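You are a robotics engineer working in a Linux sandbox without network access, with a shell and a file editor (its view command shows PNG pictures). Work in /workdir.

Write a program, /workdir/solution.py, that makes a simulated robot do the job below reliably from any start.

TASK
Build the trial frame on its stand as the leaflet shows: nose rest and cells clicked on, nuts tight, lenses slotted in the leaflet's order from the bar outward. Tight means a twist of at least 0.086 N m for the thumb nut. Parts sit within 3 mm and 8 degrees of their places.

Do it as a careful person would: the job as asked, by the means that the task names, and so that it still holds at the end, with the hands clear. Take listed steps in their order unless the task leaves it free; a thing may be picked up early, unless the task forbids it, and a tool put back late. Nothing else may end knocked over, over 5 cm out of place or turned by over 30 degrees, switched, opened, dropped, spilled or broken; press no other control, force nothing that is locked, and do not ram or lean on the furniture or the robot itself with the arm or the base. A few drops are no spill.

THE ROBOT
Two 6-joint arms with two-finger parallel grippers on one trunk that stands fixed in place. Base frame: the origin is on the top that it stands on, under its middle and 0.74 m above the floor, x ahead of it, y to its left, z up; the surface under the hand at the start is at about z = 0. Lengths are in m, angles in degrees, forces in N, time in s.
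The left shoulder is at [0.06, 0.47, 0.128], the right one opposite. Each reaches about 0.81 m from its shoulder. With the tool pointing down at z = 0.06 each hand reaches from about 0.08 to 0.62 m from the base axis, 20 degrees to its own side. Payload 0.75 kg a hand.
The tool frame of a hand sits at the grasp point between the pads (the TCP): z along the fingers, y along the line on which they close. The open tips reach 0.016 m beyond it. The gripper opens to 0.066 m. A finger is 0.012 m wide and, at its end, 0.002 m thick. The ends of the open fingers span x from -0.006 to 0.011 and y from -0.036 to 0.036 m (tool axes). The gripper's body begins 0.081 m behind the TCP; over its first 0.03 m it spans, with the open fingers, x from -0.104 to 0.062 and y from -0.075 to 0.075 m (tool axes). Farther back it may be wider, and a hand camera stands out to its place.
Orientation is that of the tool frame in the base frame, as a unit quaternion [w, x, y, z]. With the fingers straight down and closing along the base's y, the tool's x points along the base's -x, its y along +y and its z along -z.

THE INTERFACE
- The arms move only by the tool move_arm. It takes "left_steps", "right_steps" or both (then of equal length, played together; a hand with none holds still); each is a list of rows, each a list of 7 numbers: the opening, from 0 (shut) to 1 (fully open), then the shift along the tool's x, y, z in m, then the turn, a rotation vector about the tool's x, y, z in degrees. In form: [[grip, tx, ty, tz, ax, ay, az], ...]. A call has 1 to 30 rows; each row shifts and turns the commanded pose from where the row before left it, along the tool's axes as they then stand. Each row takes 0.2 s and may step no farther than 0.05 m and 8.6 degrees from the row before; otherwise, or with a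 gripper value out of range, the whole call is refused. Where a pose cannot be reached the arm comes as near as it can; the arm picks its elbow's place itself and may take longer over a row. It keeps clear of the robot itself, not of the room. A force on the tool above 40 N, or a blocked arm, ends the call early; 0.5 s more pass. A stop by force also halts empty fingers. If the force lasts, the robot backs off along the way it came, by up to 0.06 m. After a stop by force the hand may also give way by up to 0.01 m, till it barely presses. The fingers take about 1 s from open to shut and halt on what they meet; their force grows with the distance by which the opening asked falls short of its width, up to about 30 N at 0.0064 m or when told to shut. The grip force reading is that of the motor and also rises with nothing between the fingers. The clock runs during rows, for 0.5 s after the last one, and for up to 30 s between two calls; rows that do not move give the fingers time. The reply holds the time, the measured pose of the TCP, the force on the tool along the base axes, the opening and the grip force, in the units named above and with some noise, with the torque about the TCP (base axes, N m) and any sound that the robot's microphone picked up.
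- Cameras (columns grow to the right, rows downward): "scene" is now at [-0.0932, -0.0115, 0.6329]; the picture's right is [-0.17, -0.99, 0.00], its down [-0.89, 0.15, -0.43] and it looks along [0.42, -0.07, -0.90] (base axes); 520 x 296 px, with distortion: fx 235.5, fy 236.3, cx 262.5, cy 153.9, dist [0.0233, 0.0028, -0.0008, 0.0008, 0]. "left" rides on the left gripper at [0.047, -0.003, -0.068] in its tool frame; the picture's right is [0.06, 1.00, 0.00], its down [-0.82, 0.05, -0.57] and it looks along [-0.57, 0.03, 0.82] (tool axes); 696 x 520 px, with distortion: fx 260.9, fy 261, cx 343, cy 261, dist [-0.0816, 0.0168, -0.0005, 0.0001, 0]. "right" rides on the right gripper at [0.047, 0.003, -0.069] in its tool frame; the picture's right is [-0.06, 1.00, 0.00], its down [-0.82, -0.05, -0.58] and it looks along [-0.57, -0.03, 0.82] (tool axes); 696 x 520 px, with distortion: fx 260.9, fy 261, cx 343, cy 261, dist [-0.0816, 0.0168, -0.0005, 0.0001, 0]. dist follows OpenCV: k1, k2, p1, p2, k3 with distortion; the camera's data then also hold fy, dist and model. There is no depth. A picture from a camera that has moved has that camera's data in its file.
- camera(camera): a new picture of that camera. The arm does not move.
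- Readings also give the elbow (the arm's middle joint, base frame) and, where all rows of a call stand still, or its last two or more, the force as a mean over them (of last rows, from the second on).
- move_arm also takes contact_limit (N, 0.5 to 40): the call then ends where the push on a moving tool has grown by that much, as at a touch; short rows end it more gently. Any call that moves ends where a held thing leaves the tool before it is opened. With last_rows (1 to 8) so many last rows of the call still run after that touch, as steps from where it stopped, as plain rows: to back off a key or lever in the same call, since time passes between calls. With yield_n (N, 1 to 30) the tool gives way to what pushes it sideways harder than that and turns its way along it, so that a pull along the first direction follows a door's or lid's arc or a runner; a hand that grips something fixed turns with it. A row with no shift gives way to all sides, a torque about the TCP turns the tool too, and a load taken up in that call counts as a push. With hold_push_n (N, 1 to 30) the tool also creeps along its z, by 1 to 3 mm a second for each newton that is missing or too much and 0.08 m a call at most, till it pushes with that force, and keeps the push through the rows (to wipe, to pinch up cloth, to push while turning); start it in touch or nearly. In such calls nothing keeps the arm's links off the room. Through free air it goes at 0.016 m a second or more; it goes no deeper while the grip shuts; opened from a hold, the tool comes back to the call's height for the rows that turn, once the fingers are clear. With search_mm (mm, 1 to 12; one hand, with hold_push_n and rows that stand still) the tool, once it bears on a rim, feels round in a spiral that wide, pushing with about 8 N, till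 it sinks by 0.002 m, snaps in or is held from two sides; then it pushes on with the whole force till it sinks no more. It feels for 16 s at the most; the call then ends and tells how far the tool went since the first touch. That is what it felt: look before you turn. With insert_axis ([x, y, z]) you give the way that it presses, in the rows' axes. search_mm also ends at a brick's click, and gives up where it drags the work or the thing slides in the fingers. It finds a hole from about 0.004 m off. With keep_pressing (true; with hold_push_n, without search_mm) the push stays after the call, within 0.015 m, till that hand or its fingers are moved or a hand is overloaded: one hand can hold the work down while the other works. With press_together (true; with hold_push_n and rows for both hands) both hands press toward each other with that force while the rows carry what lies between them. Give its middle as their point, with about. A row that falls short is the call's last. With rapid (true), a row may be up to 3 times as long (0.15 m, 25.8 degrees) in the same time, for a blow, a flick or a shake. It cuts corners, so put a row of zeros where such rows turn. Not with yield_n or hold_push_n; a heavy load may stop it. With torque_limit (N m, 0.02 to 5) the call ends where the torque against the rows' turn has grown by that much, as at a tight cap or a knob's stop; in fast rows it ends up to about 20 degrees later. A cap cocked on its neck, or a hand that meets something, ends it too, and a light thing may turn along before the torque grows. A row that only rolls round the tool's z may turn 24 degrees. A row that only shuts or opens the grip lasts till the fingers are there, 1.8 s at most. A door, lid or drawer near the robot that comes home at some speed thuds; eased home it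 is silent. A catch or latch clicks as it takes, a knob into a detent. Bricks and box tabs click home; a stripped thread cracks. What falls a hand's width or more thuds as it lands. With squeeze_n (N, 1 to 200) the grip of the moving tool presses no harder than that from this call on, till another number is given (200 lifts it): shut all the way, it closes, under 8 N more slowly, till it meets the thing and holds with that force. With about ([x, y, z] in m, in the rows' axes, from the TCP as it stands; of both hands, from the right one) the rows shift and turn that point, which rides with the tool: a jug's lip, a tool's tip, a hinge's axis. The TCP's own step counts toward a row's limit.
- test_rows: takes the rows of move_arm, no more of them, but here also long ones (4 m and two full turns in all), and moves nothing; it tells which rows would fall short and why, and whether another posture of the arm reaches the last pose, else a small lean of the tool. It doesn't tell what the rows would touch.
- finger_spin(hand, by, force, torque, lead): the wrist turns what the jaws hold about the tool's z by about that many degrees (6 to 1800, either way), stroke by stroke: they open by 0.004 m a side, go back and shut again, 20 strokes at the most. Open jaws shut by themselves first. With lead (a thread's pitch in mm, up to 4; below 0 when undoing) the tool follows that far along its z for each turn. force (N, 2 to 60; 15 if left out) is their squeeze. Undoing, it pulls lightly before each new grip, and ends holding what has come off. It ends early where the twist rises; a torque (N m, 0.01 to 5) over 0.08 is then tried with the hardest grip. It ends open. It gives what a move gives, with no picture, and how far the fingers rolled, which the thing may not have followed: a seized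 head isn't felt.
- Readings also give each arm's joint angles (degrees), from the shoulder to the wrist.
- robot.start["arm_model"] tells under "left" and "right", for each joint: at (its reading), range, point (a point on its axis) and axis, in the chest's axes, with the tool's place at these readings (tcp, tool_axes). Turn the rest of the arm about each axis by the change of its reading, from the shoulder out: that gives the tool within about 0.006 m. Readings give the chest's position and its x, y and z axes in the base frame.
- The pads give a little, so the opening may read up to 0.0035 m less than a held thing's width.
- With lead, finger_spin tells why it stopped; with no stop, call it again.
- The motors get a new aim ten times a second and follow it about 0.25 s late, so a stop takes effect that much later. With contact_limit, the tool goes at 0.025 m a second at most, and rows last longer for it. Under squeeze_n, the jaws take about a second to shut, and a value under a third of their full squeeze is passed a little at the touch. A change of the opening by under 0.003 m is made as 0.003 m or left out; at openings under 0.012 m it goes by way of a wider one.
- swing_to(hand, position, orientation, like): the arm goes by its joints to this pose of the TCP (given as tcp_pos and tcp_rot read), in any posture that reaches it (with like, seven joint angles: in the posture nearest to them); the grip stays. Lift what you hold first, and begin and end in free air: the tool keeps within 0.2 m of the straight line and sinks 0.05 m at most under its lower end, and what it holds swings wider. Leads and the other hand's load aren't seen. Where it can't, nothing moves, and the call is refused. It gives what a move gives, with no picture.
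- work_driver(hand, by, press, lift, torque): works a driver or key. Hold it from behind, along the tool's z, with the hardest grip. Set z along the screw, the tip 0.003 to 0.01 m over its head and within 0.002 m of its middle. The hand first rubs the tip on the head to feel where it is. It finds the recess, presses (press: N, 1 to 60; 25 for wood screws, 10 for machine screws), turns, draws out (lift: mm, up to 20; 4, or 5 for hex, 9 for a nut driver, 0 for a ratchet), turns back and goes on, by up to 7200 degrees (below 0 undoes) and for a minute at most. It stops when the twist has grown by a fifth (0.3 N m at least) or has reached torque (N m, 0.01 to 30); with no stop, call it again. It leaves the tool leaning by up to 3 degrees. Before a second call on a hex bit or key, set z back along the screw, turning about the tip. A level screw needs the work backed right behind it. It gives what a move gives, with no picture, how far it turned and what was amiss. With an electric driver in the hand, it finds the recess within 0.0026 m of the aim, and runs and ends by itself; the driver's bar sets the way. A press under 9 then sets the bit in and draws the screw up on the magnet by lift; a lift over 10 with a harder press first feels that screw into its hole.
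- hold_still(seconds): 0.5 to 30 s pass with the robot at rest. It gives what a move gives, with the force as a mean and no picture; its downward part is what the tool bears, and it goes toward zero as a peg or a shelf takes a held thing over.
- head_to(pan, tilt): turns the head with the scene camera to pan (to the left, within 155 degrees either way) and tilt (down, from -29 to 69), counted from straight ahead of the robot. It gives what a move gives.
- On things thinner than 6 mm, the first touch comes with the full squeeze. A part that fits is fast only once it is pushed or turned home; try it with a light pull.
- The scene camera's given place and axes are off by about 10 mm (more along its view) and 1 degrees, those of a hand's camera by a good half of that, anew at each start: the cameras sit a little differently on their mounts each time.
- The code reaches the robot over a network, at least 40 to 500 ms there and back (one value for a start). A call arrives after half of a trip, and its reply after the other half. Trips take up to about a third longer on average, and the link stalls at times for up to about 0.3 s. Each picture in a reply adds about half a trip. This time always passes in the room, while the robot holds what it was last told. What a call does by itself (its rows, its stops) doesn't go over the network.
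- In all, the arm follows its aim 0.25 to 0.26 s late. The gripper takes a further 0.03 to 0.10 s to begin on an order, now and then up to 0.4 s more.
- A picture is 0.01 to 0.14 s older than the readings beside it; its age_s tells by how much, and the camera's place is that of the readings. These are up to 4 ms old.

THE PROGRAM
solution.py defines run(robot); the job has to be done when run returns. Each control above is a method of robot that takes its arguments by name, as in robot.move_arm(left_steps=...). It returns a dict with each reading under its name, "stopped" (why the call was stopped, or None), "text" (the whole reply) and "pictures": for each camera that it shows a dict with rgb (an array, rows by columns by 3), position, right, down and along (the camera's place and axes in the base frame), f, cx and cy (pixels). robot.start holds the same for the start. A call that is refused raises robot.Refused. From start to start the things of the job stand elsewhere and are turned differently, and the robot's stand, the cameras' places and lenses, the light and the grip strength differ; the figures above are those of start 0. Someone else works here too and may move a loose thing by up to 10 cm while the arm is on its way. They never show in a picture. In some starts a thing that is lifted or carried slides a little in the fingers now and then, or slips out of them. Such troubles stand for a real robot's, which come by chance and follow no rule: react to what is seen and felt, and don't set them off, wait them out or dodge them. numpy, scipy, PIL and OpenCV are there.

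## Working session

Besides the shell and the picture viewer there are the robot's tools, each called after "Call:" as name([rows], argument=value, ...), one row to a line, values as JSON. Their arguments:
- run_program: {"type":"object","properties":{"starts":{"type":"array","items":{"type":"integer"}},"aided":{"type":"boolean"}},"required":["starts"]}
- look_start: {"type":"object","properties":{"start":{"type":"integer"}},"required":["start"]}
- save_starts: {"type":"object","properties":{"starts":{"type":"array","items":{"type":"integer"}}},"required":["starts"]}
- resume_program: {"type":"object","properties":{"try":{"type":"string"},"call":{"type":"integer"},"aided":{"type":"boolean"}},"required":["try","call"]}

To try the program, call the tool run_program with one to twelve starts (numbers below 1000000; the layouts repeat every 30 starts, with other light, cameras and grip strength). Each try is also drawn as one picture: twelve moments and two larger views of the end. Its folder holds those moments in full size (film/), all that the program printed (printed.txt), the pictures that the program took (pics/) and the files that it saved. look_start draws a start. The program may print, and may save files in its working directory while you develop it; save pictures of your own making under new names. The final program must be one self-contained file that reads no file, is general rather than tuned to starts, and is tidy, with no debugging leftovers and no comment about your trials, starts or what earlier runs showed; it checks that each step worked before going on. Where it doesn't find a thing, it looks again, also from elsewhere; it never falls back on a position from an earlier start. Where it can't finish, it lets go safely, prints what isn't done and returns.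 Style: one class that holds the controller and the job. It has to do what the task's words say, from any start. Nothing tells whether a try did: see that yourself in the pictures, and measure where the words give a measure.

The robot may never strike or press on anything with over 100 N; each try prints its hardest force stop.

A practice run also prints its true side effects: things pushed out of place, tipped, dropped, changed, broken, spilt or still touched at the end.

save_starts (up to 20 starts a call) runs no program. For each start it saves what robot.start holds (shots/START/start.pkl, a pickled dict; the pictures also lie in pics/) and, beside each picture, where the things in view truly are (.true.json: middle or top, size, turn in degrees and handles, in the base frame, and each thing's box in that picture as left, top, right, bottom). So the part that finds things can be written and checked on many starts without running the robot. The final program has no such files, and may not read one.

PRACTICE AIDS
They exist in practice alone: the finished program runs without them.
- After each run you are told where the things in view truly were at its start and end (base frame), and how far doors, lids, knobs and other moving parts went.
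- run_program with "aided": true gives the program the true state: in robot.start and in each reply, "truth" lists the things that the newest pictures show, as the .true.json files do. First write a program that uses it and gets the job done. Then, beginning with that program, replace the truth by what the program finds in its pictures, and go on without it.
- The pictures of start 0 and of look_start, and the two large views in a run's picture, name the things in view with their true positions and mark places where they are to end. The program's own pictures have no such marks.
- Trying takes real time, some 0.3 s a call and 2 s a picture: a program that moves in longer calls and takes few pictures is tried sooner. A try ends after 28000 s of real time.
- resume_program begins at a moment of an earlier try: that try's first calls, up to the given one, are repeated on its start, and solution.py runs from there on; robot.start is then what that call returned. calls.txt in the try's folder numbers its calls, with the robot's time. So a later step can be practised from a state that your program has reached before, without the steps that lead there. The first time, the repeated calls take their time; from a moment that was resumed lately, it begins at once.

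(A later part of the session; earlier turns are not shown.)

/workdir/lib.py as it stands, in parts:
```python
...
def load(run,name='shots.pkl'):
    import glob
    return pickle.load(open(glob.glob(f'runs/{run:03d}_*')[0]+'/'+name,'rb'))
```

```bash
cd /workdir && cat > t1.py <<'E'
import pickle,glob,numpy as np,collections,sys
np.set_printoptions(precision=2,suppress=True,linewidth=200)
for f in sorted(glob.glob('runs/016*/log.pkl')):
    L=pickle.load(open(f,'rb')); A=np.array([r[2:5] for r in L]).reshape(14,-1,3)
    print(f,'\n rad rms',np.sqrt((A[...,0]**2).mean(0)),'max',np.abs(A[...,0]).max(0),'\n tan rms',np.sqrt((A[...,1]**2).mean(0)),'max',np.abs(A[...,1]).max(0),'\n z rms  ',np.sqrt((A[...,2]**2).mean(0)))
E
python t1.py
```

```text
runs/016_start0/log.pkl 
 rad rms [0.48 0.36 0.73 0.8  0.61 0.62 0.65] max [0.7  1.03 1.53 1.4  1.16 1.35 1.58] 
 tan rms [0.99 1.15 1.17 1.22 1.32 1.57 1.54] max [1.69 2.14 1.94 2.16 2.32 3.19 3.55] 
 z rms   [1.48 2.19 2.1  1.83 1.65 1.95 1.74]
runs/016_start1/log.pkl 
 rad rms [0.8  1.09 0.68 0.82 0.71 0.76 0.89] max [1.41 3.13 1.37 1.77 1.46 1.63 1.73] 
 tan rms [1.11 1.69 1.5  1.2  1.27 1.22 0.82] max [2.33 2.66 2.71 2.58 2.75 2.66 1.65] 
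 z rms   [2.11 1.72 1.24 2.05 1.58 1.67 2.33]
runs/016_start2/log.pkl 
 rad rms [0.7  0.46 0.45 0.51 0.48 0.55 0.38] max [1.19 0.88 0.86 0.86 0.9  0.86 0.79] 
 tan rms [0.82 1.08 0.78 0.73 0.75 0.71 0.56] max [1.64 2.96 1.61 1.23 1.44 1.37 1.31] 
 z rms   [1.75 1.29 1.65 1.51 1.59 0.75 1.33]
runs/016_start3/log.pkl 
 rad rms [0.59 0.65 0.59 0.51 0.56 0.93 1.14] max [1.26 1.16 1.17 1.14 1.1  2.42 3.44] 
 tan rms [0.81 1.38 0.65 1.01 1.01 0.86 1.01] max [2.38 2.65 1.63 1.84 2.56 2.21 2.91] 
 z rms   [1.78 1.74 1.09 1.08 1.65 1.11 2.09]
runs/016_start4/log.pkl 
 rad rms [0.44 0.37 0.31 0.34 0.3  0.4  0.44] max [0.69 0.8  0.49 0.78 0.57 0.78 0.71] 
 tan rms [0.75 1.11 0.53 0.68 0.88 1.02 0.96] max [1.4  2.84 0.95 1.37 1.57 2.01 2.01] 
 z rms   [1.99 1.04 1.28 0.71 0.77 1.14 0.81]
runs/016_start5/log.pkl 
 rad rms [0.56 0.56 0.47 0.66 0.68 0.83 0.87] max [1.24 1.34 0.83 1.09 2.05 2.02 2.02] 
 tan rms [0.83 1.05 0.83 0.93 0.75 0.81 0.62] max [1.97 1.95 2.39 2.12 1.87 1.78 1.2 ] 
 z rms   [2.02 2.08 2.1  2.01 2.36 3.13 3.05]
runs/016_start6/log.pkl 
 rad rms [0.57 0.53 0.47 0.52 0.45 0.57 0.57] max [1.22 1.08 0.92 0.99 0.84 1.27 1.16] 
 tan rms [0.84 0.89 0.68 0.64 0.58 0.77 0.62] max [1.39 1.48 1.47 1.26 1.45 1.9  1.74] 
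 z rms   [1.96 1.61 1.31 1.3  1.62 2.04 1.85]
```

```bash
cd /workdir && ls -la . src && cat build.sh dev.py
```

```text
.:
total 108
drwxr-xr-x  9 agent agent  4096 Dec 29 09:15 .
drwxr-xr-x 22 root  root   4096 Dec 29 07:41 ..
-rwxr-xr-x  1 agent agent   216 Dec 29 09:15 build.sh
-rw-r--r--  1 agent agent  1155 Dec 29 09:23 dev.py
-rw-r--r--  1 agent agent  1583 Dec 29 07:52 lib.py
drwxr-xr-x  2 agent agent  4096 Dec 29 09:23 my
drwxr-xr-x  3 agent agent  4096 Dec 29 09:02 old
drwxr-xr-x  2 agent agent  4096 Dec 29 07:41 pics
drwxr-xr-x 27 agent agent  4096 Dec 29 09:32 runs
drwxr-xr-x 40 agent agent  4096 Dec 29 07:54 shots
-rw-r--r--  1 agent agent 45079 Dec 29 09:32 solution.py
drwxr-xr-x  2 agent agent  4096 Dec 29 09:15 src
drwxr-xr-x  3 agent agent  4096 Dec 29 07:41 start0
-rw-r--r--  1 agent agent   444 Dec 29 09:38 t1.py
-rw-r--r--  1 agent agent  1884 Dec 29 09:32 x_trim.py

src:
total 64
drwxr-xr-x 2 agent agent  4096 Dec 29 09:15 .
drwxr-xr-x 9 agent agent  4096 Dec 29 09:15 ..
-rw-r--r-- 1 agent agent  8471 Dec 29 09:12 a_geom.py
-rw-r--r-- 1 agent agent  5136 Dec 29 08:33 b_models.py
-rw-r--r-- 1 agent agent 10822 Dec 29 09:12 c_vision.py
-rw-r--r-- 1 agent agent  6526 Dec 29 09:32 d_arms.py
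-rw-r--r-- 1 agent agent  2083 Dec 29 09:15 e_things.py
-rw-r--r-- 1 agent agent 10157 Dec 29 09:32 f_control.py
#!/bin/bash
# build.sh [extra dev files]: concatenates the sources into solution.py
cd /workdir; cat src/[a-z]_*.py "$@" > solution.py; python -c "import ast;ast.parse(open('solution.py').read())"; wc -l solution.py
import glob,pickle,time,sys
exec(compile(''.join(open(f).read() for f in sorted(glob.glob('/workdir/src/[a-z]_*.py'))),'/workdir/my/all.py','exec'))
open('/workdir/my/all.py','w').write(''.join(open(f).read() for f in sorted(glob.glob('/workdir/src/[a-z]_*.py'))))
from lib import sheet,load
np.set_printoptions(precision=2,suppress=True,linewidth=190)
def tile(ims,out='my/a.png',width=1800):
    rows=[[]]
    for im in ims:
        if rows[-1] and sum(i.shape[1]+4 for i in rows[-1])+im.shape[1]>width: rows.append([])
        rows[-1].append(im)
    R=[]
    for r in rows:
        h=max(i.shape[0] for i in r); x=np.hstack([cv2.copyMakeBorder(i,0,h-i.shape[0]+4,0,4,0) for i in r]); R.append(x)
    w=max(r.shape[1] for r in R); cv2.imwrite(out,np.vstack([cv2.copyMakeBorder(r,0,0,0,w-r.shape[1],0) for r in R]))
MOUNT={'left':pose((47.05,-2.82,-68.7),(-28.083,-26.428,83.64)),'right':pose((47.05,2.82,-68.7),(-26.85,-28.553,90.216))}
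def start_truth(s):
    import json; T={}
    for f in glob.glob(f'/workdir/shots/{s}/pics/*.true.json'):
        for t in json.load(open(f))['things']: T[t['name'],tuple(t['centre'])]=t
    return list(T.values())
```

```bash
cd /workdir && cat src/a_geom.py src/b_models.py
```

```text
import heapq
import itertools
import math
from types import SimpleNamespace

import cv2
import numpy as np
from scipy.spatial import ConvexHull
from scipy.spatial.transform import Rotation

# ---------------------------------------------------------------------------
# Rigid motions. Lengths are in millimetres and angles in degrees throughout.
# ---------------------------------------------------------------------------

EX, EY, EZ = np.eye(3)
RAD = math.pi / 180


def unit(v):
    v = np.asarray(v, float)
    return v / np.maximum(np.linalg.norm(v, axis=-1, keepdims=True), 1e-12)


def rot(v):
    """Rotation matrix of a rotation vector."""
    return cv2.Rodrigues(np.asarray(v, float) * RAD)[0]


def rotvec(matrix):
    return Rotation.from_matrix(matrix[:3, :3]).as_rotvec(degrees=True)


def pose(p=(0, 0, 0), turn=(0, 0, 0)):
    """4 x 4 pose from a position and a rotation vector or matrix."""
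    out = np.eye(4)
    out[:3, :3] = rot(turn) if np.ndim(turn) == 1 else turn
    out[:3, 3] = p
    return out


def inv(a):
    return pose(-a[:3, :3].T @ a[:3, 3], a[:3, :3].T)


def carry(a, points):
    return np.asarray(points, float) @ a[:3, :3].T + a[:3, 3]


def twist(a):
    """Shift and rotation vector of a pose, as six numbers."""
    return np.r_[a[:3, 3], rotvec(a)]


def nudge(a, step):
    """A pose shifted and turned about its own origin, along the outer axes."""
    return pose(a[:3, 3] + step[:3], rot(step[3:]) @ a[:3, :3])


def stepped(a, step):
    """A pose shifted and turned along its own axes."""
    return a @ pose(step[:3], step[3:])


def gap(a, b):
    """The step that nudges pose b onto pose a."""
    return np.r_[a[:3, 3] - b[:3, 3], rotvec(a[:3, :3] @ b[:3, :3].T)]


def adjoint(a):
    """Carries a small motion (shift, turn) from the frame a into the frame that a is given in."""
    out = np.zeros((6, 6))
    out[:3, :3] = out[3:, 3:] = a[:3, :3]
    x, y, z = a[:3, 3] * RAD
    out[:3, 3:] = np.array([[0, -z, y], [z, 0, -x], [-y, x, 0]]) @ a[:3, :3]
    return out


def scatter(frame, spread):
    """Covariance of small motions that have these spreads along and about the axes of a frame."""
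    moves = adjoint(frame) * spread
    return moves @ moves.T


def lifted(a, dz):
    return pose((0, 0, dz)) @ a


def yaw_of(a):
    return math.degrees(math.atan2(a[1, 0], a[0, 0]))


def angle_between(a, b):
    return math.degrees(math.acos(np.clip(unit(a) @ unit(b), -1, 1)))


def wrap(angle):
    return (angle + 180) % 360 - 180


# ---------------------------------------------------------------------------
# Shapes: unions of convex solids, with sample points along their edges.
# ---------------------------------------------------------------------------

def box(x, y, z):
    return np.array(list(itertools.product(x, y, z)), float)


def prism(outline, span, axis=2):
    """Convex outline drawn out along an axis; the outline keeps the other axes' order."""
    return np.vstack([np.insert(np.asarray(outline, float), axis, s, axis=1) for s in span])


def circle(radius, centre=(0, 0), count=24):
    a = np.arange(count) * 2 * math.pi / count
    return np.c_[np.cos(a), np.sin(a)] * radius + centre


def ring(inner, outer, span, axis=2, centre=(0, 0), count=24):
    a, b = circle(inner, centre, count), circle(outer, centre, count)
    return [prism([a[i - 1], a[i], b[i], b[i - 1]], span, axis) for i in range(count)]


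def plate(half_x, half_y, radius, height):
    corners = box((radius - half_x, half_x - radius), (radius - half_y, half_y - radius), (0,))
    return prism(np.vstack([circle(radius, c[:2], 16) for c in corners]), (0, height))


def mirrored(solids, axis=0):
    flip = np.ones(3)
    flip[axis] = -1
    return list(solids) + [s * flip for s in solids]


def make_shape(parts):
    """A rigid thing made of convex solids, given as {material: [corner points, ...]}."""
    solids = [s for group in parts.values() for s in group]
    hulls = [ConvexHull(s) for s in solids]
    faces = [np.unique(h.equations.round(6) + 0.0, axis=0) for h in hulls]
    planes = np.zeros((len(faces), max(map(len, faces)), 4))
    planes[:, :, 3] = -1e6
    for k, f in enumerate(faces):
        planes[k, :len(f)] = f
    corners = np.vstack(solids)
    middle = (corners.min(0) + corners.max(0)) / 2
    shape = SimpleNamespace(
        solids=solids, planes=planes, middle=middle, radius=np.linalg.norm(corners - middle, axis=1).max(),
        low=np.array([s.min(0) for s in solids]), high=np.array([s.max(0) for s in solids]),
        hull=corners[ConvexHull(corners).vertices])
    sample_edges(shape, hulls, [m for m, group in parts.items() for _ in group])
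    shape.cloud = shape.point[np.unique((shape.point / 1.5).round(), axis=0, return_index=True)[1]]
    return shape


def sample_edges(shape, hulls, materials, spacing=0.8):
    """Give a shape points along its open edges, each with its tangent and its two faces' normals."""
    rows = []
    for hull, material in zip(hulls, materials):
        for f, (corners, others) in enumerate(zip(hull.simplices, hull.neighbors)):
            for k, g in enumerate(others):
                n1, n2 = hull.equations[f, :3], hull.equations[g, :3]
                if g < f or n1 @ n2 > 0.9999:
                    continue
                a, b = hull.points[np.delete(corners, k)]
                length = np.linalg.norm(b - a)
                count = max(1, round(length / spacing))
                same = np.r_[(b - a) / length, n1, n2, length / count, MATERIALS.index(material)]
                rows.append(np.c_[a + np.outer(np.arange(count) + 0.5, b - a) / count, np.tile(same, (count, 1))])
    point, tangent, n1, n2, rest = np.hsplit(np.vstack(rows), (3, 6, 9, 12))
    cosine = np.sum(n1 * n2, 1, keepdims=True)
    # Directions that lead away from the edge along each of its two faces.
    t1, t2 = unit(n1 * cosine - n2), unit(n2 * cosine - n1)
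    open1 = depth_in(shape, point + 0.03 * n1 + 0.15 * t1) <= 0
    open2 = depth_in(shape, point + 0.03 * n2 + 0.15 * t2) <= 0
    crease = (depth_in(shape, point + 0.1 * (n1 + n2)) > 0) & (open1 ^ open2)
    keep = (open1 & open2) | crease
    n1 = np.where((crease & open2)[:, None], n2, n1)
    n2 = np.where(crease[:, None], n1, n2)
    shape.point, shape.tangent, shape.n1, shape.n2 = point[keep], tangent[keep], n1[keep], n2[keep]
    shape.inward, shape.smooth = unit(t1 + t2)[keep], (~crease & (cosine[:, 0] > 0.9))[keep]
    shape.length, shape.material = rest[keep, 0], rest[keep, 1].astype(int)
    shape.rank = np.arange(keep.sum()) * 0.6180339887 % 1


def depth_in(shape, points, reach=0.0):
    """How far each point is inside a shape (negative outside, down to -reach)."""
    out = np.full(len(points), -reach - 1e-6)
    near = np.flatnonzero(np.all((points > shape.low.min(0) - reach) & (points < shape.high.max(0) + reach), 1))
    p = points[near, None]
    i, k = np.nonzero(np.all((p > shape.low - reach) & (p < shape.high + reach), 2))
    planes = shape.planes[k]
    inside = -(np.einsum('nfk,nk->nf', planes[:, :, :3], points[near[i]]) + planes[:, :, 3]).max(1)
    np.maximum.at(out, near[i], inside)
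    return out


def hidden_by(shape, eye, points):
    """Which of the points a shape hides from the eye."""
    hidden = np.zeros(len(points), bool)
    far = np.linalg.norm(points - eye, axis=1)
    ray = (points - eye) / far[:, None]
    centre = (shape.low + shape.high) / 2 - eye
    radius = np.linalg.norm(shape.high - shape.low, axis=1) / 2
    along = ray @ centre.T
    i, k = np.nonzero((np.sum(centre ** 2, 1) - along ** 2 < radius ** 2) & (along - radius < far[:, None]))
    slope = np.einsum('nfk,nk->nf', shape.planes[k, :, :3], ray[i])
    slope[np.abs(slope) < 1e-9] = 1e-9
    cross = -(shape.planes @ np.r_[eye, 1] + 0.05)[k] / slope
    enter = np.where(slope < 0, cross, 0).max(1)
    leave = np.where(slope > 0, cross, np.inf).min(1)
    hidden[i[(enter < leave) & (enter < far[i] - 0.3)]] = True
    return hidden


def resting_pose(shape, up):
    """The pose of a shape that lies on the level z = 0 with one of its directions up, over the origin."""
    axis = np.cross(up, EZ)
    turn = rot((unit(axis) if axis.any() else EX) * angle_between(up, EZ))
    lowest = ((shape.hull - shape.middle) @ turn.T)[:, 2].min()
    return pose((0, 0, -lowest), turn) @ pose(-shape.middle)


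MATERIALS = ['steel', 'teal', 'wood', 'dark', 'orange', 'brass', 'pale',
             'red', 'blue', 'yellow', 'green', 'white', 'black']


# ---------------------------------------------------------------------------
# The things of the job. In each, x runs along the bar, z is up and the front
# is toward -y, as they stand in the finished frame.
# ---------------------------------------------------------------------------

def moved(solids, by):
    return [s + np.array(by, float) for s in solids]


def wall(span, foot, top, heights, axis=0):
    """A wall drawn out along an axis that narrows from its foot to its top."""
    low, knee, high = heights
    return prism([(foot[0], low), (foot[1], low), (foot[1], knee), (top[1], high),
                  (top[0], high), (foot[0], knee)], span, axis)


def stand_solids():
    side = wall((60.3, 78.3), (5.5, 8.4), (6.6, 8.4), (64, 70, 72))
    front = [box((60.3, 81.6), (-8.4, 8.4), (8, 64)), *mirrored([side], 1),
             wall((-8.4, 8.4), (78.7, 81.6), (79.7, 81.6), (64, 70, 72), 1)]
    rear = [box((-7.8, 7.8), (-4.9, 4.9), (8, 76.3)),
            *mirrored([wall((-4.9, 4.9), (5.2, 7.8), (6.1, 7.8), (76.3, 80.5, 82.3), 1)])]
    return {'teal': [plate(91.7, 79.7, 9.8, 8)]
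            + mirrored(moved(front, (0, -30, 0)) + moved(rear, (70, 50, 0)))}


def parts_board_solids():
    posts = [box((48.2, 61.8), (y - 4.7, y + 4.7), (8, 70)) for y in (12, 78)]
    posts.append(box((60.2, 71.8), (-76.7, -67.3), (8, 54.3)))
    rest = [box((-7.9, 7.9), (75.1, 84.9), (8, 42)), *mirrored([box((5.6, 7.9), (75.1, 84.9), (42, 48))]),
            prism(circle(5.9), (8, 43)), prism(circle(1.7, count=8), (43, 46.5))]
    return {'wood': [plate(99.65, 99.65, 7.7, 8)],
            'steel': posts + moved(rest, (-42, -65, 0)) + moved(rest, (-80, -65, 0))}


def lens_board_solids():
    holder = mirrored([box((-21.5, 21.5), (2.7, 4.9), (8, 24.2))], 1)
    holder += mirrored([box((20.3, 21.5), (-2.7, 2.7), (8, 24.2))])
    rest = [box((-4.8, 4.8), (-8.4, 8.4), (8, 20)), *mirrored([box((-4.8, 4.8), (6, 8.4), (20, 24))], 1)]
    holders = [s for x in (-62, 0, 62) for y in (-8, -68) for s in moved(holder, (x, y, 0))]
    return {'wood': [plate(99.65, 99.65, 7.7, 8)], 'steel': holders + mirrored(moved(rest, (55, 62, 0)))}


def bar_solids():
    stud = np.vstack([prism(circle(1.9, (70, 0), 16), (0, 8.8)), prism(circle(0.6, (70, 0), 16), (11,))])
    ribs = [box((x - 0.4, x + 0.4), (-4.8, 4.8), (0, 2.2)) for x in (7.9, 21.8, 42)]
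    return {'dark': [box((-77.8, 77.8), (-4.9, 4.9), (-11.8, 0))], 'steel': mirrored([stud] + ribs)}


def clip_solids(half):
    return [box((-half, half), (-8.35, 8.35), (0, 4)), *mirrored([box((-half, half), (5.5, 8.35), (-11, 0))], 1)]


def cell_solids():
    jaw = [box((19.9, 22.9), (-31.3, -9), (-45, -33.1))]
    floor = [box((-8.2, 8.2), (-31.3, -9), (-58, -55.2))]
    for y in (-8.9, -15.9, -22.9, -29.9):
        jaw.append(wall((15.5, 19.9), (y - 1.4, y + 1.4), (y - 0.2, y + 0.2), (-45, -33.5, -31.2)))
        floor.append(wall((-6.6, 6.6), (y - 1.4, y + 1.4), (y - 0.2, y + 0.2), (-55.2, -53, -50.5)))
    hoop = ring(17, 23.3, (-9, -5.7), 1, (0, -35.7)) + [box((-7.8, 7.8), (-9, -5.7), (-14.5, -9))]
    return {'steel': clip_solids(7.8) + hoop + mirrored(jaw) + floor}


def nose_rest_solids():
    pad = carry(pose((5.85, 0, -33.3), (0, -30, 0)), box((-1.3, 1.3), (6.3, 19.6), (-7.6, 7.6)))
    return {'orange': clip_solids(5.9) + [prism(circle(5.15), (4, 11.8))],
            'steel': [box((-2.9, 2.9), (6, 9.3), (-27, -8.6))], 'pale': mirrored([pad])}


def side_arm_solids():
    hook = carry(pose((0, 115.3, -9), (-46.5, 0, 0)), box((-2.85, 2.85), (-23, 23), (-3.8, 3.8)))
    return {'steel': ring(2.8, 6.5, (0, 3), count=16) + [box((-2.4, 2.4), (5, 23.5), (0, 3))],
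            'dark': [box((-4.4, 4.4), (22.6, 99), (0.2, 9.6)), hook]}


def nut_solids():
    return {'brass': ring(2.35, 7.8, (3, 12)) + ring(2.35, 5.5, (0, 3))}


def lens_solids(colour):
    return {colour: ring(13.6, 18.85, (-1.35, 1.35), 1, count=32) + [box((-6.7, 6.7), (-1.35, 1.35), (17, 40.6))]}


def finger_solids():
    """The finger on the +y side of a shut hand, in the tool's frame."""
    def piece(*outline):
        return np.array([(x, y, z) for x, z in outline for y in (
            0.111 * (16 - z) - 0.33, np.interp(z, (-42, -35.5, 16), (25.5, 21.7, 1.7)))])

    bulge = [(19.43 + 7.75 * math.cos(a * RAD), -49.63 + 7.75 * math.sin(a * RAD))
             for a in (45, 25, 5, -15, -35, -55, -72)]
    front, back = [(8.23, 16), (11.93, -1), (19.42, -35.5)], [(-1.47, 16), (-7.97, -1), (-21.1, -35.5)]
    hole = [(2.07, -1), (8.58, -35.5), (9.89, -42.4), (18.86, -51.9), (20.2, -52.6), (17.63, -54.7),
            (-18.45, -54.7), (-11.1, -35.5)]
    neck, heel, toe = (18.9, -38), (-19.5, -58.1), (18.85, -58.1)
    return [piece(*front[:2], *back[:2]), piece(*front[1:], *hole[:2]), piece(front[2], neck, *hole[1:3]),
            piece(neck, *bulge[:4], *hole[2:4]), piece(*bulge[3:], toe, *hole[3:5]), piece(toe, *hole[4:6]),
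            piece(toe, heel, *hole[5:7]), piece(*back[1:], hole[0], hole[7]),
            piece(back[2], (-26.1, -48.6), (-26.9, -52), (-26.7, -54.6), heel, *hole[6:]),
            box((-19.5, 18.85), (7.9, 25.5), (-70.15, -58.1))]
```

```bash
cd /workdir && cat src/c_vision.py src/d_arms.py src/e_things.py
```

```text
# ---------------------------------------------------------------------------
# Pictures, and the fitting of shapes to the edges seen in them.
# ---------------------------------------------------------------------------

# Direction of each paint in the plane of log colour ratios, the leeway of that
# direction, and the least and most strength of the colour.
PAINTS = {'teal': (161, 14, 0.22, 9), 'wood': (9, 14, 0.16, 0.85), 'orange': (-7, 12, 0.6, 9),
          'brass': (16, 7, 0.72, 9), 'red': (-25, 16, 0.35, 9), 'blue': (186, 13, 0.3, 9),
          'yellow': (16, 9, 0.72, 9), 'green': (110, 38, 0.17, 9)}


def ramp(x, low, high):
    return np.clip((x - low) / (high - low), 0, 1)


def colour_ratios(image):
    r, g, b = np.moveaxis(np.log(image + 8), -1, 0)
    return r - b, g - (r + b) / 2


def grey_level(rgb):
    """The colour that the grey bench top has in a picture."""
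    pixels = cv2.resize(np.float32(rgb), None, fx=0.25, fy=0.25, interpolation=cv2.INTER_AREA).reshape(-1, 3)
    warm, green = colour_ratios(pixels)
    lit, middle = pixels.mean(1) > 60, (0.0, 0.04)
    for reach in (0.25, 0.15, 0.08):
        near = lit & (np.hypot(warm - middle[0], green - middle[1]) < reach)
        if near.sum() < 50:
            return np.full(3, 140.0)
        middle = np.median(warm[near]), np.median(green[near])
    return np.median(pixels[near], 0)


def make_view(picture, white):
    """A picture of a hand camera, with the maps that the fitting needs."""
    image = cv2.GaussianBlur(np.float32(picture['rgb']), (0, 0), 0.6) * np.float32(130 / white)
    grey = image.mean(2, keepdims=True)
    vivid = grey + 1.6 * (image - grey)
    warm, green = colour_ratios(image)
    return SimpleNamespace(
        focal=np.array([picture['f'], picture.get('fy', picture['f'])]),
        centre=np.array([picture['cx'], picture['cy']]), dist=np.array(picture.get('dist', np.zeros(5)), float),
        size=np.array(image.shape[1::-1]), grey=grey[..., 0], paints={}, pose=np.eye(4),
        slope_x=cv2.Scharr(vivid, -1, 1, 0, scale=1 / 32), slope_y=cv2.Scharr(vivid, -1, 0, 1, scale=1 / 32),
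        hue=np.degrees(np.arctan2(green, warm)), strength=np.hypot(warm, green),
        clear=np.ones(image.shape[:2], np.float32))


def paint(view, name):
    """For each pixel, how well it agrees with a material (0 to 1)."""
    if name not in view.paints:
        if name in PAINTS:
            hue, leeway, least, most = PAINTS[name]
            out = (ramp(np.abs(wrap(view.hue - hue)), 1.5 * leeway, 0.7 * leeway)
                   * ramp(view.strength, 0.6 * least, 1.2 * least) * ramp(view.strength, 1.2 * most, 0.9 * most))
        elif name in ('dark', 'black'):
            out = ramp(view.grey, 105, 65) * ramp(view.strength, 0.6, 0.35)
        elif name in ('pale', 'white'):
            out = ramp(view.grey, 50, 90) * ramp(view.strength, 0.42, 0.25)
        else:
            out = ramp(view.strength, 0.7, 0.3)
        view.paints[name] = out.astype(np.float32)
    return view.paints[name]


def project(view, points):
    """Pixels of points that are given in the camera's frame."""
    z = np.maximum(points[..., 2], 5.0)
    x, y = np.clip(points[..., 0] / z, -3, 3), np.clip(points[..., 1] / z, -3, 3)
    k1, k2, p1, p2, k3 = view.dist
    r2 = x * x + y * y
    gain = 1 + r2 * (k1 + r2 * (k2 + r2 * k3))
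    return np.stack([x * gain + 2 * p1 * x * y + p2 * (r2 + 2 * x * x),
                     y * gain + 2 * p2 * x * y + p1 * (r2 + 2 * y * y)], -1) * view.focal + view.centre


def pixels_of(view, points):
    """Pixels of points that are given in the room's frame."""
    return project(view, carry(inv(view.pose), points))


def sample(image, pixels):
    """Values of a map at pixels; they are zero beyond its border."""
    if pixels.size == 0:
        return np.zeros(pixels.shape[:-1] + image.shape[2:], np.float32)
    flat = np.ascontiguousarray(pixels, np.float32).reshape(-1, pixels.shape[-2], 2)
    return cv2.remap(image, flat, None, cv2.INTER_LINEAR).reshape(pixels.shape[:-1] + image.shape[2:])


def mask_out(view, solids):
    """Mark as not clear the picture's border and what convex solids (in the camera's frame) cover."""
    mask = np.ones(view.grey.shape, np.uint8)
    mask[1:-1, 1:-1] = 0
    for corners in solids:
        points = np.vstack([t * corners[:, None] + (1 - t) * corners for t in (0.25, 0.5)]).reshape(-1, 3)
        points = points[points[:, 2] > 5]
        if len(points) > 2:
            cv2.fillConvexPoly(mask, cv2.convexHull(project(view, points).round().astype(np.int32)), 1)
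    view.clear = np.float32(1 - cv2.dilate(mask, np.ones((5, 5))))


def outline(view, shape, place, others=(), step=3.0):
    """The edge points of a shape that a view should show; all places are in the camera's frame."""
    eye = inv(place)[:3, 3]
    sight = eye - shape.point
    front1, front2 = np.sum(shape.n1 * sight, 1) > 0, np.sum(shape.n2 * sight, 1) > 0
    rim = front1 ^ front2
    k = np.flatnonzero(rim | (front1 & front2 & ~shape.smooth))
    seen = carry(place, shape.point[k])
    pixel = project(view, seen)
    along = (project(view, seen + 0.1 * shape.tangent[k] @ place[:3, :3].T) - pixel) * 10
    keep = ((shape.rank[k] < np.linalg.norm(along, axis=1) * shape.length[k] / step)
            & (sample(view.clear, pixel) > 0.5) & (seen[:, 2] > 15))
    for other, where in [(shape, place), *others]:
        back = inv(where)
        keep[keep] = ~hidden_by(other, back[:3, 3], carry(back, seen[keep]))
    k, seen, pixel = k[keep], seen[keep], pixel[keep]
    normal = unit(along[keep])[:, ::-1] * (1, -1)
    inward = project(view, seen + 0.1 * shape.inward[k] @ place[:3, :3].T) - pixel
    normal *= np.where(np.sum(normal * inward, 1) > 0, -1, 1)[:, None]
    # How the points move across their edges when the shape moves along and about its own axes.
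    slope = np.stack([np.sum((project(view, seen + 0.05 * axis) - pixel) * normal, 1) * 20
                      for axis in place[:3, :3].T], 1)
    return SimpleNamespace(pixel=pixel, normal=normal, rim=rim[k], material=shape.material[k],
                           jacobian=np.c_[slope, np.cross(shape.point[k], slope) * RAD])


def find_edges(view, line, reach, count=5):
    """Look across each point of an outline for the strongest steps; gives their offsets and weights."""
    step = 0.5 if reach < 12 else 1.0
    s = np.arange(-reach - step, reach + 1.5 * step, step)
    n = np.float32(line.normal[:, None])
    at = line.pixel[:, None] + s[None, :, None] * n
    gx, gy = sample(view.slope_x, at), sample(view.slope_y, at)
    across = np.sum((gx * n[..., :1] + gy * n[..., 1:]) ** 2, 2)
    askew = np.sum(gx ** 2 + gy ** 2, 2) - across
    size = np.sqrt(across)
    left, mid, right, at = size[:, :-2], size[:, 1:-1], size[:, 2:], at[:, 1:-1]
    contrast = np.sqrt(np.maximum(across - 2 * askew, 0))[:, 1:-1] / (sample(view.grey, at) + 50)
    weight = contrast ** 2 / (contrast ** 2 + 0.045 ** 2) * ((mid >= left) & (mid > right))
    weight *= sample(view.clear, at) > 0.5
    for m in np.unique(line.material):
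        rows = line.material == m
        inner = sample(paint(view, MATERIALS[m]), at[rows] - 1.6 * n[rows])
        outer = sample(paint(view, MATERIALS[m]), at[rows] + 1.6 * n[rows])
        weight[rows] *= 0.08 + 0.92 * np.where(line.rim[rows, None], inner, np.sqrt(inner * outer))
    offset = s[1:-1] + step * np.clip((left - right) / (2 * (left + right - 2 * mid) - 1e-6), -0.5, 0.5)
    best = np.argsort(-weight, 1)[:, :count]
    return np.take_along_axis(offset, best, 1), np.take_along_axis(weight, best, 1)


def borne_out(offset, weight, shift, blur):
    """For each edge point, how well an edge in the picture bears it out (0 to 1)."""
    return (weight * np.exp(-0.5 * ((offset - shift[..., None]) / blur) ** 2)).max(-1)


def settle(offset, weight, jacobian, x, mean, stiffness, blurs):
    """Move x till the edge points lie on the edges found; gives x and the edges' information."""
    for blur in blurs:
        miss = offset - (jacobian @ x)[:, None]
        share = weight * np.exp(-0.5 * (miss / blur) ** 2)
        share /= (share.sum(1, keepdims=True) + 0.15) * max(1.2, blur) ** 2
        information = jacobian.T @ (jacobian * share.sum(1)[:, None])
        force = jacobian.T @ np.sum(share * miss, 1) - stiffness @ (x - mean)
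        x = x + np.linalg.solve(information + stiffness, force)
    return x, information


def align(sights, shape, prior, cov, leeway=12):
    """Fit a shape to the edges in one or more views, near a pose in the room with a covariance.

    Each sight is a view with the other shapes that may hide it there. The leeway bounds the search,
    in pixels. Gives the pose, the information on it and the share of the edges that were seen.
    """
    stiffness, place, reach = np.linalg.inv(cov), prior, None
    for turn in range(7):
        lines = [outline(view, shape, inv(view.pose) @ place, others) for view, others in sights]
        jacobian = np.vstack([line.jacobian for line in lines])
        if len(jacobian) < 12:
            return SimpleNamespace(place=prior, support=0.0, count=0)
        if reach is None:
            doubt = np.linalg.inv(stiffness + jacobian.T @ jacobian * 2 / (len(jacobian) * leeway ** 2))
            reach = np.clip(3 * np.sqrt(np.sum(jacobian @ doubt * jacobian, 1).mean()), 4, 45)
        found = [find_edges(view, line, reach) for (view, _), line in zip(sights, lines) if len(line.pixel)]
        offset, weight = (np.vstack(column) for column in zip(*found))
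        mean, blurs = twist(inv(place) @ prior), np.geomspace(max(1.3, reach / 6), max(0.9, reach / 16), 6)
        starts = np.zeros((1, 6))
        if turn == 0 and reach > 5:
            starts = np.random.default_rng(0).normal(size=(int(40 * reach), 6)) @ np.linalg.cholesky(doubt).T
            starts[0] = 0
            few = slice(None, None, 1 + len(jacobian) // 120)
            scores = borne_out(offset[few], weight[few], starts @ jacobian[few].T, blurs[0]).sum(1)
            starts = starts[np.argsort(-scores)[:6]]
        fits = [settle(offset, weight, jacobian, x, mean, stiffness, blurs) for x in starts]
        scores = [borne_out(offset, weight, jacobian @ x, blurs[-1]).sum()
                  - 0.5 * (x - mean) @ stiffness @ (x - mean) for x, _ in fits]
        x, information = fits[int(np.argmax(scores))]
        place = stepped(place, x)
        if reach <= 4 and np.abs(jacobian @ x).mean() < 0.5:
            break
        reach = max(4, reach / 3)
    seen = borne_out(offset, weight, jacobian @ x, 1.0)
    rim = np.concatenate([line.rim for line in lines])
    return SimpleNamespace(place=place, information=information, count=len(seen), seen=seen, lines=lines,
                           support=float(np.average(seen, weights=np.where(rim, 1, 0.4))))
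# ---------------------------------------------------------------------------
# The arms: six joints each, and the errors by which they differ from their readings.
# ---------------------------------------------------------------------------

SIDE = {'left': 1, 'right': -1}
UPPER, BEND, FORE, TOOL = 305.94, 11.25, 299.87, 199.82
LOWEST = np.array([-172, -100, 16, -150, 12, -172])
HIGHEST = np.array([172, 68, 172, 150, 123, 172])
# Spread of: joint offsets, sag of shoulder and elbow, the base's pose, link lengths, the tool's pose.
ERROR_SPREAD = np.array([1, 1.5, 1.5, 2.5, 2.5, 2.5, 0.5, 0.5, 9, 9, 5, 0.5, 0.5, 0.5, 1.5, 1.5,
                         0.7, 0.7, 0.7, 0.2, 0.2, 0.2])
EXACT = np.zeros(len(ERROR_SPREAD))


def turn_y(angle, p=(0, 0, 0)):
    c, s = math.cos(angle * RAD), math.sin(angle * RAD)
    return np.array([[c, 0, s, p[0]], [0, 1, 0, p[1]], [-s, 0, c, p[2]], [0, 0, 0, 1]])


def turn_z(angle, p=(0, 0, 0)):
    c, s = math.cos(angle * RAD), math.sin(angle * RAD)
    return np.array([[c, -s, 0, p[0]], [s, c, 0, p[1]], [0, 0, 1, p[2]], [0, 0, 0, 1]])


def leverage(q):
    """How gravity loads the shoulder and the elbow."""
    fore = math.sin((q[1] + q[2]) * RAD)
    return np.array([math.sin((q[1] + BEND) * RAD) + 0.6 * fore, fore]) - (1.0, 0.9)


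def arm_base(hand, errors):
    return pose(errors[8:11] + (60, 470 * SIDE[hand], 128), errors[11:14])


def links(hand, q, errors=EXACT):
    """Frames of the six joints and of the tool."""
    q = q + errors[:6]
    q[1:3] += errors[6:8] * leverage(q)
    side, frames = -SIDE[hand], [arm_base(hand, errors)]
    for step in (turn_z(side * q[0]), turn_y(q[1] + BEND), turn_y(q[2] - BEND, (0, 0, UPPER + errors[14])),
                 turn_z(side * q[3], (0, 0, FORE + errors[15])), turn_y(q[4]), turn_z(side * q[5]),
                 pose(errors[16:19] + (0, 0, TOOL), errors[19:22])):
        frames.append(frames[-1] @ step)
    return frames[1:]


def joints_for(hand, tool, errors=EXACT):
    """Joint readings that put the tool there; out of reach, the elbow comes out straight."""
    flange = inv(arm_base(hand, errors)) @ tool @ inv(pose(errors[16:19] + (0, 0, TOOL), errors[19:22]))
    x, y, z = flange[:3, 3]
    upper, fore = UPPER + errors[14], FORE + errors[15]
    elbow = math.acos(min(1, max(-1, (x * x + y * y + z * z - upper ** 2 - fore ** 2) / (2 * upper * fore))))
    lift = math.atan2(math.hypot(x, y), z) - math.atan2(fore * math.sin(elbow), upper + fore * math.cos(elbow))
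    heading = math.atan2(y, x)
    w = (turn_z(heading / RAD) @ turn_y((lift + elbow) / RAD)).T @ flange
    side = -SIDE[hand]
    q = np.array([side * heading, lift, elbow, side * math.atan2(w[1, 2], w[0, 2]),
                  math.acos(min(1, max(-1, w[2, 2]))), side * math.atan2(w[2, 1], -w[2, 0])]) / RAD
    q[1:3] += (-BEND, BEND)
    q[1:3] -= errors[6:8] * leverage(q)
    return q - errors[:6]


def slack(q):
    """How far the joints are from their nearest limit."""
    return min((q - LOWEST).min(), (HIGHEST - q).min())


def error_jacobian(hand, q, errors):
    """The tool's motion, in the room's frame, for each of the arm's errors."""
    frames = links(hand, q, errors)
    moves = [adjoint(f) for f in frames]
    axes = np.array([m[:, 4] if k in (1, 2, 4) else -SIDE[hand] * m[:, 5] for k, m in enumerate(moves[:6])]).T
    return np.c_[axes, axes[:, 1:3] * leverage(q), adjoint(pose(frames[0][:3, 3])),
                 moves[1][:, 2], moves[2][:, 2], moves[6]]


def tool_reading(reply, hand):
    w, x, y, z = reply[hand + '_tcp_rot']
    return pose(np.array(reply[hand + '_tcp_pos']) * 1000, Rotation.from_quat((x, y, z, w)).as_matrix())


def joint_reading(reply, hand):
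    """The joints' angles, refined by the tool's pose, which is read more finely."""
    q = np.delete(reply[hand + '_joint angles'], 2)
    tool = links(hand, q)[-1]
    weight = np.array([1, 1, 1, 1.3, 1.3, 1.3])
    slope = (adjoint(pose(-tool[:3, 3])) @ error_jacobian(hand, q, EXACT)[:, :6]) * weight[:, None]
    miss = gap(tool_reading(reply, hand), tool) * weight
    return q + np.linalg.solve(slope.T @ slope + np.eye(6), slope.T @ miss)


def camera_reading(picture):
    axes = np.array([picture['right'], picture['down'], picture['along']], float).T
    return pose(np.array(picture['position']) * 1000, Rotation.from_matrix(axes).as_matrix())


def drag(q, way):
    """By how much each joint's aim has to lead it, against gravity and against friction along its way."""
    load = leverage(q)[0]
    sag = np.array([0, -1.1 - 0.8 * load, -0.33, 0.5 * math.sin(q[3] * RAD) * math.sin(q[4] * RAD),
                    -0.3 * math.sin((q[1] + q[2] + q[4]) * RAD), 0])
    return sag + way * np.array([0.22, 0.92 + 0.3 * load, 0.48, 0.18, 0.25, 0.22])


def between(a, b, share):
    return nudge(a, gap(b, a) * share)


def pointing(direction, side):
    """Axes with z along a direction and x as nearly as may be toward a side."""
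    z = unit(direction)
    y = unit(np.cross(z, side))
    return np.c_[np.cross(y, z), y, z]


FINGERS = finger_solids()
# For keeping clear of things: a finger as plain wedges, and the rail, wrist, bracket and camera of a hand.
FINGER = make_shape({'dark': [
    np.vstack([box((-2, 8.5), (0, 1.9), (16,)), box((-21.5, 19.5), (0, 22), (-35.5,))]),
    box((-27, 27), (0, 26), (-81, -35.5))]})
PALM = make_shape({'dark': [
    box((-22, 22), (-75, 75), (-103, -81)), prism(circle(38, count=8), (-235, -101)),
    box((-104, -20), (-24, 24), (-135, -81)), box((20, 62), (-16, 16), (-110, -62))]})
PALM_CLOUD = PALM.cloud[np.unique((PALM.cloud / 9).round(), axis=0, return_index=True)[1]]
FINGER_CLOUD = FINGER.cloud[np.unique((FINGER.cloud / 3).round(), axis=0, return_index=True)[1]]


def both_fingers(points, opening):
    points = points + (0, opening / 2, 0)
    return [points, points * (1, -1, 1)]


def hand_cloud(opening):
    return np.vstack([PALM_CLOUD, *both_fingers(FINGER_CLOUD, opening)])


def hand_hull(opening):
    return np.vstack([PALM.hull, *both_fingers(FINGER.hull, opening)])


def hand_clearance(points, narrow, wide, reach=6.0):
    """How far points (in the tool's frame) stay from a hand whose opening goes from narrow to wide.

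    The palm is given 4 mm more room than the fingers.
    """
    if len(points) == 0:
        return reach
    folded, y = points.copy(), np.abs(points[:, 1])
    folded[:, 1] = np.minimum(y - narrow / 2, np.maximum(y - wide / 2, 1.0))
    return -max(depth_in(FINGER, folded, reach).max(), depth_in(PALM, points, reach + 4).max() + 4)


# ---------------------------------------------------------------------------
# The job, as the leaflet shows it.
# ---------------------------------------------------------------------------

SHAPES = {'stand': make_shape(stand_solids()), 'parts board': make_shape(parts_board_solids()),
          'lens board': make_shape(lens_board_solids()), 'bar': make_shape(bar_solids()),
          'nose rest': make_shape(nose_rest_solids()), 'cell': make_shape(cell_solids()),
          'side arm': make_shape(side_arm_solids()), 'nut': make_shape(nut_solids())}
# Material and half size of the three flat things that the parts stand on.
PLATES = {'stand': ('teal', (91.7, 79.7)), 'parts board': ('wood', (99.65, 99.65)),
          'lens board': ('wood', (99.65, 99.65))}
PLATE_TOP = 8
# Lenses from the bar outward, for the cells on the left and on the right as seen from the front.
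LENS_ORDER = {-1: ('red', 'yellow', 'green'), 1: ('black', 'blue', 'white')}
LENS_HOMES = {'blue': (-62, -8), 'red': (0, -8), 'white': (62, -8),
              'black': (-62, -68), 'green': (0, -68), 'yellow': (62, -68)}
SHAPES.update({colour + ' lens': make_shape(lens_solids(colour)) for colour in LENS_HOMES})
# Where the parts are kept: the board and the poses on it.
HOMES = {'bar': ('lens board', [pose((0, 62, 32))]), 'nose rest': ('parts board', [pose((66, -72, 54.3))]),
         'cell': ('parts board', [pose((55, 12, 70)), pose((55, 78, 70))]),
         'side arm': ('parts board', [pose((-42, -65, 43)), pose((-80, -65, 43))]), 'nut': ('parts board', [])}
HOMES.update({colour + ' lens': ('lens board', [pose((x - 1.1, y, 27.3), (0, -3.9, 0))])
              for colour, (x, y) in LENS_HOMES.items()})
# The directions of each kind of part that can point up when it lies loose.
RESTS = {'bar': [EZ, EY], 'nut': [EZ, -EZ, EY], 'lens': [EY],
         'nose rest': [(0, -0.94, -0.35), (0, 0.9, 0.44), (-0.99, 0, -0.11), (0.99, 0, -0.11)],
         'cell': [EY, (0, 0.85, -0.53), (0, -0.96, 0.28), EZ, (0.91, 0.05, -0.4), (-0.91, 0.05, -0.4)],
         'side arm': [(0, 0.21, 0.98), EX, -EX, -EZ]}
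```

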